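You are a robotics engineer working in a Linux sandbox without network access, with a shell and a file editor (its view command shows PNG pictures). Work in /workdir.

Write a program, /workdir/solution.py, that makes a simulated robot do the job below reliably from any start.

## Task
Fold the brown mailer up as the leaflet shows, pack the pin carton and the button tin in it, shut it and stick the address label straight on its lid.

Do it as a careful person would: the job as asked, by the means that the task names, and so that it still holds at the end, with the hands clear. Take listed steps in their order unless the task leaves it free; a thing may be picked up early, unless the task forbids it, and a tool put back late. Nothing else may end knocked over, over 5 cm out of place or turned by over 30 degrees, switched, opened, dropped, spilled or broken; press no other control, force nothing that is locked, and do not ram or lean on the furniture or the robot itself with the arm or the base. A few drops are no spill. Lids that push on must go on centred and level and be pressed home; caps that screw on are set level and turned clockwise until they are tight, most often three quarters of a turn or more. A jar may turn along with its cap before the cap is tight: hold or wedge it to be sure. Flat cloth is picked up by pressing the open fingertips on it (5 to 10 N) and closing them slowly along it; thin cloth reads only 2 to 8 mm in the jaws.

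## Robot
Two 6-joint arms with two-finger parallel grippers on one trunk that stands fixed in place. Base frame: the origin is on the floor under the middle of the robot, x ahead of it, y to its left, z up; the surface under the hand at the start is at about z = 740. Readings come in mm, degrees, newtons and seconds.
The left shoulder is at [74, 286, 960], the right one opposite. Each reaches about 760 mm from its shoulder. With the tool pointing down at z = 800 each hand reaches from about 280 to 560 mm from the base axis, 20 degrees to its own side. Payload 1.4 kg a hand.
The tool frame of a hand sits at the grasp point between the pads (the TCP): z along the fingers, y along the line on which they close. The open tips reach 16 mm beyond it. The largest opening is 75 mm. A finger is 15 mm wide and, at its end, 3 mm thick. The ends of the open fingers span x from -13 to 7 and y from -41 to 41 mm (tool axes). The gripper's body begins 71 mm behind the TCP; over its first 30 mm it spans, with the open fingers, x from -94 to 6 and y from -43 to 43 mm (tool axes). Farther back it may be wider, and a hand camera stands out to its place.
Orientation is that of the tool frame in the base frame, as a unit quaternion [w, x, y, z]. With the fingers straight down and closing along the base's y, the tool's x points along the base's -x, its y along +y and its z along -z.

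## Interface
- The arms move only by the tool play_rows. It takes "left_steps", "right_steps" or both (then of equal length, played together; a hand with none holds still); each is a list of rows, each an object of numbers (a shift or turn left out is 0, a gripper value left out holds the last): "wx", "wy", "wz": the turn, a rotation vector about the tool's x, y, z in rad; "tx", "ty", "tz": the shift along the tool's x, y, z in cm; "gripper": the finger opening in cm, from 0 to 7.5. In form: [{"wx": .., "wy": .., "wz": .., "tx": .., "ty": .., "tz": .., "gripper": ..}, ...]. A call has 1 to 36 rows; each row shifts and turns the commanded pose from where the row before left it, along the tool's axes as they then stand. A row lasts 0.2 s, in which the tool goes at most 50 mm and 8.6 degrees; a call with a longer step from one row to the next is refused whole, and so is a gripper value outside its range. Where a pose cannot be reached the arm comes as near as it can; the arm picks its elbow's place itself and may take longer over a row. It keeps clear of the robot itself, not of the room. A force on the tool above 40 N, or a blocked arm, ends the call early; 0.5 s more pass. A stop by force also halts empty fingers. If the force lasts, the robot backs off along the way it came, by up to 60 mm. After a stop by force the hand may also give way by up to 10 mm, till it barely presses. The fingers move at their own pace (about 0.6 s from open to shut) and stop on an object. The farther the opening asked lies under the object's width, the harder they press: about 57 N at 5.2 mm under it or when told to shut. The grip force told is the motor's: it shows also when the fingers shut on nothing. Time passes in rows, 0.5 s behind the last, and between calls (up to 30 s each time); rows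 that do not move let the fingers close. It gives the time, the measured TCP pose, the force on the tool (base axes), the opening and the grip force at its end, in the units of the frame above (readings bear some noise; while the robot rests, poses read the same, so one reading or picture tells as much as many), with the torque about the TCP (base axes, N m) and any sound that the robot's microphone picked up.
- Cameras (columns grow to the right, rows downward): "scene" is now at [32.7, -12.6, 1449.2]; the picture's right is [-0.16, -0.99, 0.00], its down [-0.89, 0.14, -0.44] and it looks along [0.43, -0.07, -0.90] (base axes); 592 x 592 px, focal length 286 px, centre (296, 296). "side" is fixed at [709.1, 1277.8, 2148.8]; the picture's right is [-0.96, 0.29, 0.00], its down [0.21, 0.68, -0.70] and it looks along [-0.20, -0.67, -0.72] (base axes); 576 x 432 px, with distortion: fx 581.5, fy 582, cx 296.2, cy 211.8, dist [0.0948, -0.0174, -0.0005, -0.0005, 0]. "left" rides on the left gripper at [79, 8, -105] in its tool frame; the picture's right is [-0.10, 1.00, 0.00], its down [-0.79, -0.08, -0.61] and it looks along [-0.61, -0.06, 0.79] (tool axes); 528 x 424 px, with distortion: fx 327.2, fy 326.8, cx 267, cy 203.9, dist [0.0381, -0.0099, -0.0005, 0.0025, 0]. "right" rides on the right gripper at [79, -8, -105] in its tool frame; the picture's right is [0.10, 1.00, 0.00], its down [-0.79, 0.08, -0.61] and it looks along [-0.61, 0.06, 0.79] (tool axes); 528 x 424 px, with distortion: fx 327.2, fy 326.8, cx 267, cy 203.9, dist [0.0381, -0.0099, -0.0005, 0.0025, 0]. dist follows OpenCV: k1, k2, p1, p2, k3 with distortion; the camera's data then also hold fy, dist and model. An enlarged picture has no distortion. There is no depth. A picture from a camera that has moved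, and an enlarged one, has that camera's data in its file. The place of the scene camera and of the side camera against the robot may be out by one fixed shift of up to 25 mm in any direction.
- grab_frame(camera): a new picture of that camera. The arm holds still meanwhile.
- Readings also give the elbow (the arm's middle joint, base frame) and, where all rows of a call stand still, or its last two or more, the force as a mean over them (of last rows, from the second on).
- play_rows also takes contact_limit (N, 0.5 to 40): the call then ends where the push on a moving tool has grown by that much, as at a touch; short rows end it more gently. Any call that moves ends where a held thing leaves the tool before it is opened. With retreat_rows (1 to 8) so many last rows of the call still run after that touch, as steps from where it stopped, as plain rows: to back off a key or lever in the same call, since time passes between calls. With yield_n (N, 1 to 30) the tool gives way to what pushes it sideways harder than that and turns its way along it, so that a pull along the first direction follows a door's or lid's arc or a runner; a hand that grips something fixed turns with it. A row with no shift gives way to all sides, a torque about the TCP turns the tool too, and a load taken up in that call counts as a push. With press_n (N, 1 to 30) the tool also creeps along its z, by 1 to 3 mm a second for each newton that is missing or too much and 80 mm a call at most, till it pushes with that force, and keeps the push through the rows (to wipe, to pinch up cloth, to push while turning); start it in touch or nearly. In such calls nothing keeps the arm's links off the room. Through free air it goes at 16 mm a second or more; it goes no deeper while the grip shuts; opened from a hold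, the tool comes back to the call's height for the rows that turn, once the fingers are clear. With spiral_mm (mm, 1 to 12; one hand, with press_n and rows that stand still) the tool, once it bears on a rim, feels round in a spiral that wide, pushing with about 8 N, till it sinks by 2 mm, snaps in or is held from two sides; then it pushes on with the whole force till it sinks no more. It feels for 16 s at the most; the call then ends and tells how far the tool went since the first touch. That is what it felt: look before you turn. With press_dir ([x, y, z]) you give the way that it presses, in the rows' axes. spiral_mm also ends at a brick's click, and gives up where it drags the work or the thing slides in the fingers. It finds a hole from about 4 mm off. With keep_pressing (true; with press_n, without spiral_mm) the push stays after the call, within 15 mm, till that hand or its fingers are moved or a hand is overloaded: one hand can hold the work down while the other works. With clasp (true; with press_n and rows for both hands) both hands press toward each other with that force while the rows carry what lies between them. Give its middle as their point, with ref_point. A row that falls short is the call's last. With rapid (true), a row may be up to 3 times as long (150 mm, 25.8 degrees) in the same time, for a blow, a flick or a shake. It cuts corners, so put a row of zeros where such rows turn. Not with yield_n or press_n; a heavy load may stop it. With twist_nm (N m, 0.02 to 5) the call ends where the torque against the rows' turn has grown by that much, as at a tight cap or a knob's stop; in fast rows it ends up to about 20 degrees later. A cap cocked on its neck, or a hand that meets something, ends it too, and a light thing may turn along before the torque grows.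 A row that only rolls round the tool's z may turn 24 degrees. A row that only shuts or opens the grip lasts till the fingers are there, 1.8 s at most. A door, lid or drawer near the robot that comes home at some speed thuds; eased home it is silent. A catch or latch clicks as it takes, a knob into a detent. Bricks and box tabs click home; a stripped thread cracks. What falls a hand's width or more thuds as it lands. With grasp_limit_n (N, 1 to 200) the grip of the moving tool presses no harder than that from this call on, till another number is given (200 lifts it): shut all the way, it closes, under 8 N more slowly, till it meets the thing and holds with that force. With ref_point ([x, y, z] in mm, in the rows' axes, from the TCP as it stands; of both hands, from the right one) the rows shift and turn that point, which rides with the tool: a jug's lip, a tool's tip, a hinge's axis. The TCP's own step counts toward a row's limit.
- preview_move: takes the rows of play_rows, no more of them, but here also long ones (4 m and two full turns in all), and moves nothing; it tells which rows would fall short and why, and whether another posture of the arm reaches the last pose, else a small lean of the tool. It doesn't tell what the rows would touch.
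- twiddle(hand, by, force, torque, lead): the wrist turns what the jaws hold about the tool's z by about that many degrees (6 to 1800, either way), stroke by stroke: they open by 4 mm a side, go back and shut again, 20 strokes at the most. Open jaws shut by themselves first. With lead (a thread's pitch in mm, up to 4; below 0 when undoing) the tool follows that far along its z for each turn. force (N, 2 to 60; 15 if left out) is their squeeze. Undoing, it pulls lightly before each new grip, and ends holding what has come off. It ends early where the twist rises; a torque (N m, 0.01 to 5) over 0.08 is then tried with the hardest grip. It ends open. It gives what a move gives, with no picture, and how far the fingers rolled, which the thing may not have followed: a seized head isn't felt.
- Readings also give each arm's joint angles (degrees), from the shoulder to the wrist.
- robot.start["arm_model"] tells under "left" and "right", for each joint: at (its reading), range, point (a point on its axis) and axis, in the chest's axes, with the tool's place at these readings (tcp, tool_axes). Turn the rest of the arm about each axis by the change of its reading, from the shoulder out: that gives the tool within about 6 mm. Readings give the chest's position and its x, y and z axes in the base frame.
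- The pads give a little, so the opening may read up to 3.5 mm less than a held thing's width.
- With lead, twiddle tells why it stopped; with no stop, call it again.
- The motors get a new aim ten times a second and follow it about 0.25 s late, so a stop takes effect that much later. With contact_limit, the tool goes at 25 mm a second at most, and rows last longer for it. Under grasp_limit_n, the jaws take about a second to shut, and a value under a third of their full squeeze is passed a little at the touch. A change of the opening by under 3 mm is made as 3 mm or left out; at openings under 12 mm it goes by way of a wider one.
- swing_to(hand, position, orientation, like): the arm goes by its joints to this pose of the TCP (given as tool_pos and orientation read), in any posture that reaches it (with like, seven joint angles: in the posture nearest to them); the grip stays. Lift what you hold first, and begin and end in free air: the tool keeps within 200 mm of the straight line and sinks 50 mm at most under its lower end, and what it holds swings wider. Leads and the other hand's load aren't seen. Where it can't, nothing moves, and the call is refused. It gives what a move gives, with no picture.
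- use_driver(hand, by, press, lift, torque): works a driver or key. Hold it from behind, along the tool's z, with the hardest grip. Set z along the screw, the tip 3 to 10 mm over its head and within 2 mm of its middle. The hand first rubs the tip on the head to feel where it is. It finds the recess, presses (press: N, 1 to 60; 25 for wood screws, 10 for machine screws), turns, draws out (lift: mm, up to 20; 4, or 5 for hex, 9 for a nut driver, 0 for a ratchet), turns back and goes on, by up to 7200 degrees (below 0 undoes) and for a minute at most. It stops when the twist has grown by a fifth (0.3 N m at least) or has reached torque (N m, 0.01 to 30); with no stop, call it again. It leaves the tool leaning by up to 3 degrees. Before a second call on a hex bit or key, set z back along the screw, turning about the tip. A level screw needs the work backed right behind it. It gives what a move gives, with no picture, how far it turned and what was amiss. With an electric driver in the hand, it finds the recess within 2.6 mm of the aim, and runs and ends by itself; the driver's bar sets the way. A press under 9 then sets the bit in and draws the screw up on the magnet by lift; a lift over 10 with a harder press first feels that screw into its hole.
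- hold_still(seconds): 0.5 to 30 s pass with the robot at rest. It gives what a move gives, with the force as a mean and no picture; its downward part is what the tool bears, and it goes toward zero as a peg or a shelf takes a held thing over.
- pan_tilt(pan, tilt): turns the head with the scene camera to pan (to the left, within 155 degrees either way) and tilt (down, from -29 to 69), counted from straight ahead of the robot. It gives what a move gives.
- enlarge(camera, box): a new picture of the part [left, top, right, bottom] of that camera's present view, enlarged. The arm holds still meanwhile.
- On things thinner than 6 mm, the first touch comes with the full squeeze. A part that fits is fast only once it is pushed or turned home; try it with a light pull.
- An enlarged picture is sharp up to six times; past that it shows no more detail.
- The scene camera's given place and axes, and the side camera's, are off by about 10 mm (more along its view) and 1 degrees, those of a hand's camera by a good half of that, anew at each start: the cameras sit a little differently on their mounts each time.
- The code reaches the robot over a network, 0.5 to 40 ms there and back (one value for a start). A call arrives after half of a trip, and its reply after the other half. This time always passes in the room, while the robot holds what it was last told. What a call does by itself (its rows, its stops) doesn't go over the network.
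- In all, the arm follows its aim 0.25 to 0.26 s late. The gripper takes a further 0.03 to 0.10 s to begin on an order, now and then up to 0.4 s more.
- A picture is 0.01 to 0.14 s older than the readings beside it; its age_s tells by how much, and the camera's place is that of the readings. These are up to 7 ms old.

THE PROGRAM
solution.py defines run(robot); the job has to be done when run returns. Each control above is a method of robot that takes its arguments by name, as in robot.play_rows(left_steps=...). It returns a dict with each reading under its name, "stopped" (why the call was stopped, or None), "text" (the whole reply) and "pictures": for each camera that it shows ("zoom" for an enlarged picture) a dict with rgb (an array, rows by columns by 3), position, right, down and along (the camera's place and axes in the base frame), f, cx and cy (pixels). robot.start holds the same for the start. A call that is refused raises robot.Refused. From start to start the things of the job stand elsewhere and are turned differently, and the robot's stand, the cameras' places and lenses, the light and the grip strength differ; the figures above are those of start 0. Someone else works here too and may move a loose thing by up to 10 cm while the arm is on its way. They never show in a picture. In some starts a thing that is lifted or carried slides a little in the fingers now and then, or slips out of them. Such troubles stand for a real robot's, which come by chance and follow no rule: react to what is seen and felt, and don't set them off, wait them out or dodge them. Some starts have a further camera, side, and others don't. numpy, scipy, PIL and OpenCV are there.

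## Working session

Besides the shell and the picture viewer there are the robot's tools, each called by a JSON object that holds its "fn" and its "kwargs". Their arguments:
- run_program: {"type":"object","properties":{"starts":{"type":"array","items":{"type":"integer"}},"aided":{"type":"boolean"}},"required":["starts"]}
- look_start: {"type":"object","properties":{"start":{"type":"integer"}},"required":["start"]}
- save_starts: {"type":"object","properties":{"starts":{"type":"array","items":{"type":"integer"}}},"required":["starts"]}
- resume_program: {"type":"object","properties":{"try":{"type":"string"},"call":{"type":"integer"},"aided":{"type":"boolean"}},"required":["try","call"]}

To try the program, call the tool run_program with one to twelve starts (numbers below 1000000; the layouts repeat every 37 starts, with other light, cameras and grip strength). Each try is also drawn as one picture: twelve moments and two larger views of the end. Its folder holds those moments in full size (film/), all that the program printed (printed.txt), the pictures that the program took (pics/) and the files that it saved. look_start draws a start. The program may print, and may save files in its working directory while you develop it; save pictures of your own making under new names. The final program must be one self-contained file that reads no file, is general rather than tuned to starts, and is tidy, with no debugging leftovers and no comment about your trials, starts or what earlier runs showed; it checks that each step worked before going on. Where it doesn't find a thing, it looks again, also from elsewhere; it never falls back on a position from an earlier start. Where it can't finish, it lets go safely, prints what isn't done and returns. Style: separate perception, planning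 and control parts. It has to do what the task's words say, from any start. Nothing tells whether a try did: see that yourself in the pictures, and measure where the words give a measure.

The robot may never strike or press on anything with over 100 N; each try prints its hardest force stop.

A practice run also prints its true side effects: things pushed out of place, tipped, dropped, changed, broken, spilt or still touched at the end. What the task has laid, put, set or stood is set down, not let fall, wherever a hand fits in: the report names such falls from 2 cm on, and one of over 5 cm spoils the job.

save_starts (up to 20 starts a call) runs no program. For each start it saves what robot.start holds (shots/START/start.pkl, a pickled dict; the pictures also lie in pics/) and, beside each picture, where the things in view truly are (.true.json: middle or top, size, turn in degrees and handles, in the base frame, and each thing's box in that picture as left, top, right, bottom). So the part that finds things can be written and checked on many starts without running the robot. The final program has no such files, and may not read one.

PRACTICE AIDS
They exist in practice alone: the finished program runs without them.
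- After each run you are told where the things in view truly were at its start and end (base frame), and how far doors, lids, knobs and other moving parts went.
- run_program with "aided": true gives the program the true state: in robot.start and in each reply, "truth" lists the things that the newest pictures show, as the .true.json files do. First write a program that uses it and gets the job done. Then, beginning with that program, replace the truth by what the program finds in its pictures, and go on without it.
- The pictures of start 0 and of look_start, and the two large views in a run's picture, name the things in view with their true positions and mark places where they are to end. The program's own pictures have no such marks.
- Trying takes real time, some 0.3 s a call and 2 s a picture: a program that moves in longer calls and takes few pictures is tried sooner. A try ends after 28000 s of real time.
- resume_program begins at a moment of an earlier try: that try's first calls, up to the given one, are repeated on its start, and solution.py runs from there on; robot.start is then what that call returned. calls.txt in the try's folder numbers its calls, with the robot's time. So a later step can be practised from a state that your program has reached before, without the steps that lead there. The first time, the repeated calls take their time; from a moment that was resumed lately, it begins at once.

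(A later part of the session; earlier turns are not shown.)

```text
truly, at the start (base frame, mm): brown mailer middle [327.0, -88.0, 741.0], turned 128.0 degrees; pin carton middle [597.0, 151.0, 748.0], turned -25.0 degrees; brown mailer inside top [324.0, -91.0, 743.0], turned 128.0 degrees; button tin middle [308.0, 202.0, 748.0], turned -36.0 degrees; address label middle [354.0, -553.0, 815.0], turned -52.0 degrees; brown mailer left back ear middle [332.0, -228.0, 741.0], turned to 0.0 degrees (shut 90.0, open 0.0); brown mailer right front ear middle [323.0, 52.0, 741.0], turned to -0.0 degrees (shut 90.0, open 0.0); brown mailer left lid wing middle [260.0, -271.0, 741.0], turned to 0.0 degrees (shut 90.0, open 0.0); brown mailer left outer wall middle [402.0, -185.0, 741.0], turned to -0.0 degrees (shut 90.0, open 0.0); brown mailer left wall top middle [422.0, -211.0, 741.0], turned to 0.0 degrees (shut 90.0, open 0.0); brown mailer back wall middle [262.0, -139.0, 741.0], turned to -0.0 degrees (shut 90.0, open 0.0); brown mailer right wall top middle [233.0, 34.0, 741.0], turned to 0.0 degrees (shut 90.0, open 0.0); brown mailer right outer wall middle [253.0, 9.0, 741.0], turned to -0.0 degrees (shut 90.0, open 0.0); brown mailer left inner wall middle [441.0, -236.0, 741.0], turned to 0.0 degrees (shut 90.0, open 0.0); brown mailer right inner wall middle [213.0, 60.0, 741.0], turned to 0.0 degrees (shut 90.0, open 0.0); brown mailer lid middle [197.0, -189.0, 741.0], turned to -0.0 degrees (shut 90.0, open 0.0)
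truly, at the end (base frame, mm): brown mailer middle [369.0, -94.0, 742.0], turned -86.0 degrees; pin carton middle [597.0, 151.0, 748.0], turned -25.0 degrees; brown mailer inside top [373.0, -93.0, 743.0], turned -86.0 degrees; button tin middle [308.0, 202.0, 748.0], turned -36.0 degrees; address label middle [354.0, -553.0, 815.0], turned -52.0 degrees; label feeder middle [386.0, -528.0, 777.0], turned -52.0 degrees; brown mailer right inner wall middle [380.0, -280.0, 742.0], turned to -0.0 degrees (shut 90.0, open 0.0); brown mailer right wall top middle [379.0, -248.0, 742.0], turned to 0.0 degrees (shut 90.0, open 0.0); brown mailer right front ear middle [341.0, -188.0, 772.0], turned to 83.6 degrees (shut 90.0, open 0.0); brown mailer right outer wall middle [377.0, -216.0, 742.0], turned to 0.2 degrees (shut 90.0, open 0.0); brown mailer right lid wing middle [486.0, -190.0, 837.0], turned to 1.0 degrees (shut 90.0, open 0.0); brown mailer right back ear middle [423.0, -183.0, 777.0], turned to 83.7 degrees (shut 90.0, open 0.0); brown mailer front wall middle [312.0, -97.0, 770.0], turned to 83.4 degrees (shut 90.0, open 0.0)
truly, parts that move: brown mailer left back ear turns from 90 (shut) to 0 (open) degrees: 0 at the start, -50.6 to 6.8 on the way, -9.2 at the end; brown mailer right front ear turns from 90 (shut) to 0 (open) degrees: -0 at the start, -9.5 to 142.5 on the way, 83.6 at the end; brown mailer left lid wing turns from 90 (shut) to 0 (open) degrees: 0 at the start, 0 to 4.2 on the way, 1 at the end; brown mailer left outer wall turns from 90 (shut) to 0 (open) degrees: -0 at the start, -0.1 to 2.2 on the way, 0 at the end; brown mailer left wall top turns from 90 (shut) to 0 (open) degrees: 0 at the start, -0.3 to 0.4 on the way, -0.3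 at the end; brown mailer back wall turns from 90 (shut) to 0 (open) degrees: -0 at the start, -0.8 to 154 on the way, 59.1 at the end; brown mailer right wall top turns from 90 (shut) to 0 (open) degrees: 0 at the start, 0 to 0 on the way, 0 at the end; brown mailer right outer wall turns from 90 (shut) to 0 (open) degrees: -0 at the start, -0 to 0.3 on the way, 0.2 at the end
Stopped: there is no room on the table for turning an ear in. Not done: turning the ears in, closing the sides, packing the button tin, packing the pin carton, folding the right wing, folding the tuck flap, folding the left wing, shutting the lid, sticking the label on, seeing that the lid stays shut.

start 196: the program ran to its end; ended at 2161 s after 856 calls; force stops 0; side effects: none; picture: runs/154_start196/film.png
truly, at the start (base frame, mm): brown mailer middle [474.0, 59.0, 741.0], turned -12.0 degrees; pin carton middle [522.0, 411.0, 748.0], turned 65.0 degrees; brown mailer inside top [475.0, 63.0, 743.0], turned -12.0 degrees; button tin middle [391.0, 323.0, 748.0], turned -137.0 degrees; address label middle [496.0, -246.0, 815.0], turned -79.0 degrees; brown mailer left back ear middle [380.0, 163.0, 741.0], turned to 0.0 degrees (shut 90.0, open 0.0); brown mailer left lid wing middle [408.0, 243.0, 741.0], turned to 0.0 degrees (shut 90.0, open 0.0); brown mailer left front ear middle [345.0, 4.0, 741.0], turned to -0.0 degrees (shut 90.0, open 0.0); brown mailer left inner wall middle [291.0, 99.0, 741.0], turned to -0.0 degrees (shut 90.0, open 0.0); brown mailer left wall top middle [322.0, 93.0, 741.0], turned to -0.0 degrees (shut 90.0, open 0.0); brown mailer left outer wall middle [354.0, 86.0, 741.0], turned to -0.0 degrees (shut 90.0, open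 0.0); brown mailer back wall middle [492.0, 141.0, 741.0], turned to -0.0 degrees (shut 90.0, open 0.0); brown mailer lid middle [509.0, 220.0, 741.0], turned to -0.0 degrees (shut 90.0, open 0.0); brown mailer front wall middle [456.0, -21.0, 741.0], turned to 0.0 degrees (shut 90.0, open 0.0); brown mailer tuck flap middle [526.0, 296.0, 741.0], turned to -0.0 degrees (shut 90.0, open 0.0); brown mailer right lid wing middle [610.0, 198.0, 741.0], turned to 0.0 degrees (shut 90.0, open 0.0)
truly, at the end (base frame, mm): brown mailer middle [386.0, 0.0, 741.0], turned -90.0 degrees; pin carton middle [386.0, 31.0, 751.0], turned 1.0 degrees; brown mailer inside top [390.0, 0.0, 743.0], turned -90.0 degrees; button tin middle [385.0, -34.0, 751.0], turned -180.0 degrees; address label middle [389.0, -21.0, 799.0], turned -90.0 degrees; label feeder middle [536.0, -238.0, 777.0], turned -79.0 degrees; brown mailer left wall top middle [386.0, 90.0, 800.0], turned to 83.4 degrees (shut 90.0, open 0.0); brown mailer right wall top middle [387.0, -90.0, 800.0], turned to 81.6 degrees (shut 90.0, open 0.0); brown mailer left front ear middle [355.0, 90.0, 769.0], turned to 89.5 degrees (shut 90.0, open 0.0); brown mailer right front ear middle [356.0, -90.0, 769.0], turned to 89.5 degrees (shut 90.0, open 0.0); brown mailer left outer wall middle [386.0, 93.0, 771.0], turned to 89.6 degrees (shut 90.0, open 0.0); brown mailer right outer wall middle [387.0, -94.0, 771.0], turned to 89.6 degrees (shut 90.0, open 0.0); brown mailer left inner wall middle [386.0, 86.0, 772.0], turned to 95.8 degrees (shut 90.0, open 0.0); brown mailer right inner wall middle [387.0, -87.0, 772.0], turned to 97.6 degrees (shut 90.0, open 0.0)
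truly, parts that move: brown mailer left back ear turns from 90 (shut) to 0 (open) degrees: 0 at the start, -64.5 to 146.1 on the way, 89.5 at the end; brown mailer left lid wing turns from 90 (shut) to 0 (open) degrees: 0 at the start, -0.9 to 172 on the way, 103 at the end; brown mailer left front ear turns from 90 (shut) to 0 (open) degrees: -0 at the start, -9.5 to 147 on the way, 89.5 at the end; brown mailer left inner wall turns from 90 (shut) to 0 (open) degrees: -0 at the start, -0 to 108.1 on the way, 95.8 at the end; brown mailer left wall top turns from 90 (shut) to 0 (open) degrees: -0 at the start, -0.3 to 99 on the way, 83.4 at the end; brown mailer left outer wall turns from 90 (shut) to 0 (open) degrees: -0 at the start, -0 to 90.4 on the way, 89.6 at the end; brown mailer back wall turns from 90 (shut) to 0 (open) degrees: -0 at the start, -0 to 158.4 on the way, 91 at the end; brown mailer lid turns from 90 (shut) to 0 (open) degrees: -0 at the start, -4.6 to 91.5 on the way, 91.5 at the end

start 197: the program ran to its end; ended at 2392 s after 965 calls; force stops 0; side effects: none; picture: runs/154_start197/film.png
truly, at the start (base frame, mm): brown mailer middle [371.0, 125.0, 741.0], turned -97.0 degrees; pin carton middle [384.0, 440.0, 748.0], turned -110.0 degrees; brown mailer inside top [375.0, 125.0, 743.0], turned -97.0 degrees; button tin middle [520.0, 343.0, 748.0], turned 40.0 degrees; address label middle [445.0, -275.0, 815.0], turned -67.0 degrees; brown mailer right front ear middle [275.0, 23.0, 741.0], turned to -0.0 degrees (shut 90.0, open 0.0); brown mailer right wall top middle [351.0, -28.0, 741.0], turned to 0.0 degrees (shut 90.0, open 0.0); brown mailer right outer wall middle [355.0, 4.0, 741.0],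 turned to -0.0 degrees (shut 90.0, open 0.0); brown mailer right inner wall middle [347.0, -60.0, 741.0], turned to 0.0 degrees (shut 90.0, open 0.0); brown mailer left front ear middle [304.0, 248.0, 741.0], turned to -0.0 degrees (shut 90.0, open 0.0); brown mailer front wall middle [289.0, 136.0, 741.0], turned to 0.0 degrees (shut 90.0, open 0.0); brown mailer left inner wall middle [395.0, 310.0, 741.0], turned to 0.0 degrees (shut 90.0, open 0.0); brown mailer left wall top middle [391.0, 279.0, 741.0], turned to 0.0 degrees (shut 90.0, open 0.0); brown mailer left outer wall middle [386.0, 247.0, 741.0], turned to -0.0 degrees (shut 90.0, open 0.0); brown mailer right back ear middle [437.0, 2.0, 741.0], turned to 0.0 degrees (shut 90.0, open 0.0); brown mailer left back ear middle [466.0, 227.0, 741.0], turned to 0.0 degrees (shut 90.0, open 0.0)
truly, at the end (base frame, mm): brown mailer middle [443.0, -16.0, 741.0], turned -93.0 degrees; pin carton middle [445.0, 15.0, 751.0], turned 177.0 degrees; brown mailer inside top [447.0, -16.0, 743.0], turned -93.0 degrees; button tin middle [441.0, -50.0, 751.0], turned -3.0 degrees; address label middle [450.0, -38.0, 799.0], turned -93.0 degrees; label feeder middle [483.0, -258.0, 777.0], turned -71.0 degrees; brown mailer right wall top middle [439.0, -106.0, 800.0], turned to 81.5 degrees (shut 90.0, open 0.0); brown mailer right front ear middle [408.0, -104.0, 769.0], turned to 89.5 degrees (shut 90.0, open 0.0)
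truly, parts that move: brown mailer right front ear turns from 90 (shut) to 0 (open) degrees: -0 at the start, -0.4 to 143.2 on the way, 89.5 at the end; brown mailer right wall top turns from 90 (shut) to 0 (open) degrees: 0 at the start, -0.3 to 99.1 on the way, 81.5 at the end; brown mailer right outer wall turns from 90 (shut) to 0 (open) degrees: -0 at the start, -0 to 90.4 on the way, 89.6 at the end; brown mailer right inner wall turns from 90 (shut) to 0 (open) degrees: 0 at the start, 0 to 105.8 on the way, 97.7 at the end; brown mailer left front ear turns from 90 (shut) to 0 (open) degrees: -0 at the start, -0.4 to 144.7 on the way, 89.5 at the end; brown mailer front wall turns from 90 (shut) to 0 (open) degrees: 0 at the start, 0 to 134.3 on the way, 89.4 at the end; brown mailer left inner wall turns from 90 (shut) to 0 (open) degrees: 0 at the start, 0 to 108.8 on the way, 87.2 at the end; brown mailer left wall top turns from 90 (shut) to 0 (open) degrees: 0 at the start, -0.2 to 98.7 on the way, 92.1 at the end

start 198: the program ran to its end; ended at 2494 s after 964 calls; force stops 0; side effects: none; picture: runs/154_start198/film.png
truly, at the start (base frame, mm): brown mailer middle [267.0, 110.0, 741.0], turned -70.0 degrees; pin carton middle [402.0, 407.0, 748.0], turned -98.0 degrees; brown mailer inside top [271.0, 111.0, 743.0], turned -70.0 degrees; button tin middle [505.0, 366.0, 748.0], turned -120.0 degrees; address label middle [431.0, -155.0, 815.0], turned -101.0 degrees; brown mailer right outer wall middle [310.0, -5.0, 741.0], turned to -0.0 degrees (shut 90.0, open 0.0); brown mailer left back ear middle [305.0, 244.0, 741.0], turned to 0.0 degrees (shut 90.0, open 0.0); brown mailer right front ear middle [230.0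, -25.0, 741.0], turned to -0.0 degrees (shut 90.0, open 0.0); brown mailer right wall top middle [321.0, -36.0, 741.0], turned to 0.0 degrees (shut 90.0, open 0.0); brown mailer left wall top middle [214.0, 255.0, 741.0], turned to 0.0 degrees (shut 90.0, open 0.0); brown mailer left inner wall middle [203.0, 285.0, 741.0], turned to 0.0 degrees (shut 90.0, open 0.0); brown mailer left outer wall middle [225.0, 225.0, 741.0], turned to -0.0 degrees (shut 90.0, open 0.0); brown mailer right inner wall middle [332.0, -66.0, 741.0], turned to 0.0 degrees (shut 90.0, open 0.0); brown mailer front wall middle [190.0, 81.0, 741.0], turned to 0.0 degrees (shut 90.0, open 0.0); brown mailer left lid wing middle [386.0, 263.0, 741.0], turned to 0.0 degrees (shut 90.0, open 0.0); brown mailer right back ear middle [383.0, 31.0, 741.0], turned to 0.0 degrees (shut 90.0, open 0.0)
truly, at the end (base frame, mm): brown mailer middle [440.0, 39.0, 741.0], turned -80.0 degrees; pin carton middle [431.0, 71.0, 751.0], turned -171.0 degrees; brown mailer inside top [444.0, 39.0, 743.0], turned -80.0 degrees; button tin middle [438.0, 11.0, 751.0], turned -172.0 degrees; address label middle [448.0, 13.0, 799.0], turned -80.0 degrees; brown mailer left wall top middle [424.0, 128.0, 800.0], turned to 81.3 degrees (shut 90.0, open 0.0); label feeder middle [471.0, -162.0, 777.0], turned -101.0 degrees; brown mailer left outer wall middle [424.0, 131.0, 771.0], turned to 89.6 degrees (shut 90.0, open 0.0); brown mailer left inner wall middle [425.0, 124.0, 772.0], turned to 97.9 degrees (shut 90.0, open 0.0); brown mailer left lid wing middle [427.0, 115.0, 776.0], turned to 101.9 degrees (shut 90.0, open 0.0); brown mailer left back ear middle [454.0, 133.0, 769.0], turned to 89.5 degrees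 (shut 90.0, open 0.0)
truly, parts that move: brown mailer right outer wall turns from 90 (shut) to 0 (open) degrees: -0 at the start, -0 to 90.4 on the way, 89.6 at the end; brown mailer left back ear turns from 90 (shut) to 0 (open) degrees: 0 at the start, -57.8 to 143.2 on the way, 89.5 at the end; brown mailer right front ear turns from 90 (shut) to 0 (open) degrees: -0 at the start, -0 to 141.2 on the way, 89.5 at the end; brown mailer right wall top turns from 90 (shut) to 0 (open) degrees: 0 at the start, -0.9 to 98.2 on the way, 82.3 at the end; brown mailer left wall top turns from 90 (shut) to 0 (open) degrees: 0 at the start, -0.3 to 98.4 on the way, 81.3 at the end; brown mailer left inner wall turns from 90 (shut) to 0 (open) degrees: 0 at the start, 0 to 110.3 on the way, 97.9 at the end; brown mailer left outer wall turns from 90 (shut) to 0 (open) degrees: -0 at the start, -0.1 to 90.4 on the way, 89.6 at the end; brown mailer right inner wall turns from 90 (shut) to 0 (open) degrees: 0 at the start, -0.5 to 111.6 on the way, 96.9 at the end

start 203: the program ran to its end; ended at 2338 s after 929 calls; force stops 0; side effects: none; picture: runs/154_start203/film.png
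truly, at the start (base frame, mm): brown mailer middle [303.0, 5.0, 741.0], turned 34.0 degrees; pin carton middle [417.0, 452.0, 748.0], turned 88.0 degrees; brown mailer inside top [301.0, 9.0, 743.0], turned 34.0 degrees; button tin middle [336.0, 335.0, 748.0], turned 142.0 degrees; address label middle [376.0, -358.0, 815.0], turned -126.0 degrees; brown mailer right lid wing middle [298.0, 200.0, 741.0], turned to 0.0 degrees (shut 90.0, open 0.0); brown mailer left outer wall middle [201.0, -63.0, 741.0], turned to -0.0 degrees (shut 90.0, open 0.0); brown mailer left front ear middle [254.0, -126.0, 741.0], turned to -0.0 degrees (shut 90.0, open 0.0); brown mailer front wall middle [349.0, -63.0, 741.0], turned to 0.0 degrees (shut 90.0, open 0.0); brown mailer left wall top middle [175.0, -81.0, 741.0], turned to -0.0 degrees (shut 90.0, open 0.0); brown mailer right back ear middle [353.0, 136.0, 741.0], turned to 0.0 degrees (shut 90.0, open 0.0); brown mailer left back ear middle [164.0, 10.0, 741.0], turned to 0.0 degrees (shut 90.0, open 0.0); brown mailer back wall middle [257.0, 75.0, 741.0], turned to -0.0 degrees (shut 90.0, open 0.0); brown mailer left inner wall middle [148.0, -98.0, 741.0], turned to -0.0 degrees (shut 90.0, open 0.0); brown mailer lid middle [212.0, 142.0, 741.0], turned to -0.0 degrees (shut 90.0, open 0.0); brown mailer tuck flap middle [169.0, 207.0, 741.0], turned to -0.0 degrees (shut 90.0, open 0.0)
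truly, at the end (base frame, mm): brown mailer middle [452.0, -31.0, 741.0], turned -91.0 degrees; pin carton middle [455.0, 0.0, 751.0], turned -2.0 degrees; brown mailer inside top [456.0, -31.0, 743.0], turned -91.0 degrees; button tin middle [452.0, -66.0, 751.0], turned 178.0 degrees; address label middle [458.0, -52.0, 799.0], turned -92.0 degrees; label feeder middle [409.0, -381.0, 777.0], turned -126.0 degrees; brown mailer right wall top middle [450.0, -122.0, 800.0], turned to 81.5 degrees (shut 90.0, open 0.0); brown mailer right front ear middle [420.0, -121.0, 769.0], turned to 89.5 degrees (shut 90.0, open 0.0); brown mailer right outer wall middle [450.0, -125.0, 771.0], turned to 89.6 degrees (shut 90.0, open 0.0); brown mailer right inner wall middle [450.0, -118.0, 772.0], turned to 97.7 degrees (shut 90.0, open 0.0)
truly, parts that move: brown mailer right lid wing turns from 90 (shut) to 0 (open) degrees: 0 at the start, -0.3 to 172 on the way, 102 at the end; brown mailer left outer wall turns from 90 (shut) to 0 (open) degrees: -0 at the start, -0 to 90.4 on the way, 89.6 at the end; brown mailer left front ear turns from 90 (shut) to 0 (open) degrees: -0 at the start, -10.1 to 144 on the way, 89.5 at the end; brown mailer front wall turns from 90 (shut) to 0 (open) degrees: 0 at the start, -0.2 to 141.2 on the way, 89.4 at the end; brown mailer left wall top turns from 90 (shut) to 0 (open) degrees: -0 at the start, -0.3 to 98.9 on the way, 83.7 at the end; brown mailer right back ear turns from 90 (shut) to 0 (open) degrees: 0 at the start, -51.3 to 147.6 on the way, 89.5 at the end; brown mailer left back ear turns from 90 (shut) to 0 (open) degrees: 0 at the start, -51.3 to 148.5 on the way, 89.5 at the end; brown mailer back wall turns from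 90 (shut) to 0 (open) degrees: -0 at the start, -1.9 to 154.4 on the way, 91 at the end

start 219: the program ran to its end; ended at 2204 s after 879 calls; force stops 0; side effects: none; picture: runs/154_start219/film.png
truly, at the start (base frame, mm): brown mailer middle [308.0, -73.0, 741.0], turned -82.0 degrees; pin carton middle [420.0, 236.0, 748.0], turned 50.0 degrees; brown mailer inside top [312.0, -73.0, 743.0], turned -82.0 degrees; button tin middle [359.0, 361.0, 748.0], turned 101.0 degrees; address label middle [313.0, -379.0, 815.0], turned -120.0 degrees; brown mailer left inner wall middle [284.0, 112.0, 741.0], turned to 0.0 degrees (shut 90.0, open 0.0); brown mailer left wall top middle [288.0, 80.0, 741.0], turned to 0.0 degrees (shut 90.0, open 0.0); brown mailer left back ear middle [374.0, 50.0, 741.0], turned to 0.0 degrees (shut 90.0, open 0.0); brown mailer left outer wall middle [292.0, 48.0, 741.0], turned to -0.0 degrees (shut 90.0, open 0.0); brown mailer left lid wing middle [458.0, 51.0, 741.0], turned to 0.0 degrees (shut 90.0, open 0.0); brown mailer right outer wall middle [325.0, -195.0, 741.0], turned to -0.0 degrees (shut 90.0, open 0.0); brown mailer right front ear middle [242.0, -197.0, 741.0], turned to -0.0 degrees (shut 90.0, open 0.0); brown mailer right wall top middle [329.0, -227.0, 741.0], turned to 0.0 degrees (shut 90.0, open 0.0); brown mailer front wall middle [226.0, -84.0, 741.0], turned to 0.0 degrees (shut 90.0, open 0.0); brown mailer right back ear middle [404.0, -175.0, 741.0], turned to 0.0 degrees (shut 90.0, open 0.0); brown mailer back wall middle [391.0, -62.0, 741.0], turned to -0.0 degrees (shut 90.0, open 0.0)
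truly, at the end (base frame, mm): brown mailer middle [433.0, 17.0, 741.0], turned -94.0 degrees; pin carton middle [436.0, 47.0, 751.0], turned -4.0 degrees; brown mailer inside top [437.0, 17.0, 743.0], turned -94.0 degrees; button tin middle [428.0, -17.0, 751.0], turned 176.0 degrees; address label middle [435.0, -5.0, 799.0], turned -95.0 degrees; label feeder middle [348.0, -399.0, 777.0], turned -120.0 degrees; brown mailer left wall top middle [440.0, 107.0, 800.0], turned to 80.9 degrees (shut 90.0, open 0.0); brown mailer left front ear middle [409.0, 109.0, 769.0], turned to 89.5 degrees (shut 90.0, open 0.0); brown mailer left outer wall middle [440.0, 110.0, 771.0], turned to 89.6 degrees (shut 90.0, open 0.0)
truly, parts that move: brown mailer left inner wall turns from 90 (shut) to 0 (open) degrees: 0 at the start, -0.1 to 109.9 on the way, 98.3 at the end; brown mailer left wall top turns from 90 (shut) to 0 (open) degrees: 0 at the start, 0 to 97.7 on the way, 80.9 at the end; brown mailer left back ear turns from 90 (shut) to 0 (open) degrees: 0 at the start, -49.9 to 147.8 on the way, 89.5 at the end; brown mailer left outer wall turns from 90 (shut) to 0 (open) degrees: -0 at the start, -1.2 to 90.4 on the way, 89.6 at the end; brown mailer left lid wing turns from 90 (shut) to 0 (open) degrees: 0 at the start, -0.2 to 172 on the way, 102 at the end; brown mailer right outer wall turns from 90 (shut) to 0 (open) degrees: -0 at the start, -0.4 to 90.4 on the way, 89.6 at the end; brown mailer right front ear turns from 90 (shut) to 0 (open) degrees: -0 at the start, -0.7 to 143.5 on the way, 89.5 at the end; brown mailer right wall top turns from 90 (shut) to 0 (open) degrees: 0 at the start, -0.3 to 98.1 on the way, 81.2 at the end
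```

```bash
cd /workdir; cmp <(cat src/*.py) solution.py && echo same; for s in 190 195; do echo $s $(ls runs/154_start$s/pics | wc -l); cat runs/154_start$s/printed.txt; done; python3 - <<'EOF'
import re
s=''
for l in open('runs/154_start195/calls.txt'):
    p=l.split()
    if p[0].isdigit() and int(p[0])>255: s+=f"{p[0]}:{float(p[1]):.0f}{'e' if 'enl' in l else 'p'} "
print(s)
EOF
```

```text
same
190 584
195 306
Stopped: there is no room on the table for turning an ear in. Not done: turning the ears in, closing the sides, packing the button tin, packing the pin carton, folding the right wing, folding the tuck flap, folding the left wing, shutting the lid, sticking the label on, seeing that the lid stays shut.
256:677p 257:679p 258:686p 259:693p 260:699p 261:703p 262:708p 263:714p 264:714e 265:714e 266:714e 267:715e 268:725p 269:725e 270:725e 271:731p 272:737p 273:739p 274:740p 275:741p 276:742p 277:749p 278:752p 279:757p 280:763p 281:770p 282:770e 283:770e 284:770e 285:770e 286:782p 287:782e 288:782e 289:784p 290:785p 291:786p 292:788p 293:792p 294:794p 295:797p 296:802p 297:805p 298:805e 299:805e 300:805e 301:805e 302:814p 303:814e 304:814e 305:819p 306:823p 307:825p 308:826p 309:827p 310:832p 311:837p 312:841p 313:845p 314:851p 315:856p 316:856e 317:856e 318:856e 319:857e 320:867p 321:867e 322:867e 323:872p 324:877p 325:880p 326:880p 327:885p 328:890p 329:894p 330:898p 331:903p 332:909p 333:909e 334:909e 335:909e 336:909e 337:920p 338:925p 339:925e 340:925e 341:928p 342:929p 343:930p 344:931p 345:932p 346:938p 347:940p 348:942p 349:947p 350:952p 351:952e 352:952e 353:952e 354:952e 355:960p 356:960e 357:960e 358:964p 359:970p 360:972p 361:973p 362:978p 363:983p 364:986p 365:989p 366:994p 367:1000p 368:1000e 369:1000e 370:1000e 371:1000e 372:1024p 373:1026p 374:1026e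 375:1026e 376:1026e 377:1026e 378:1051p 379:1055p 
```

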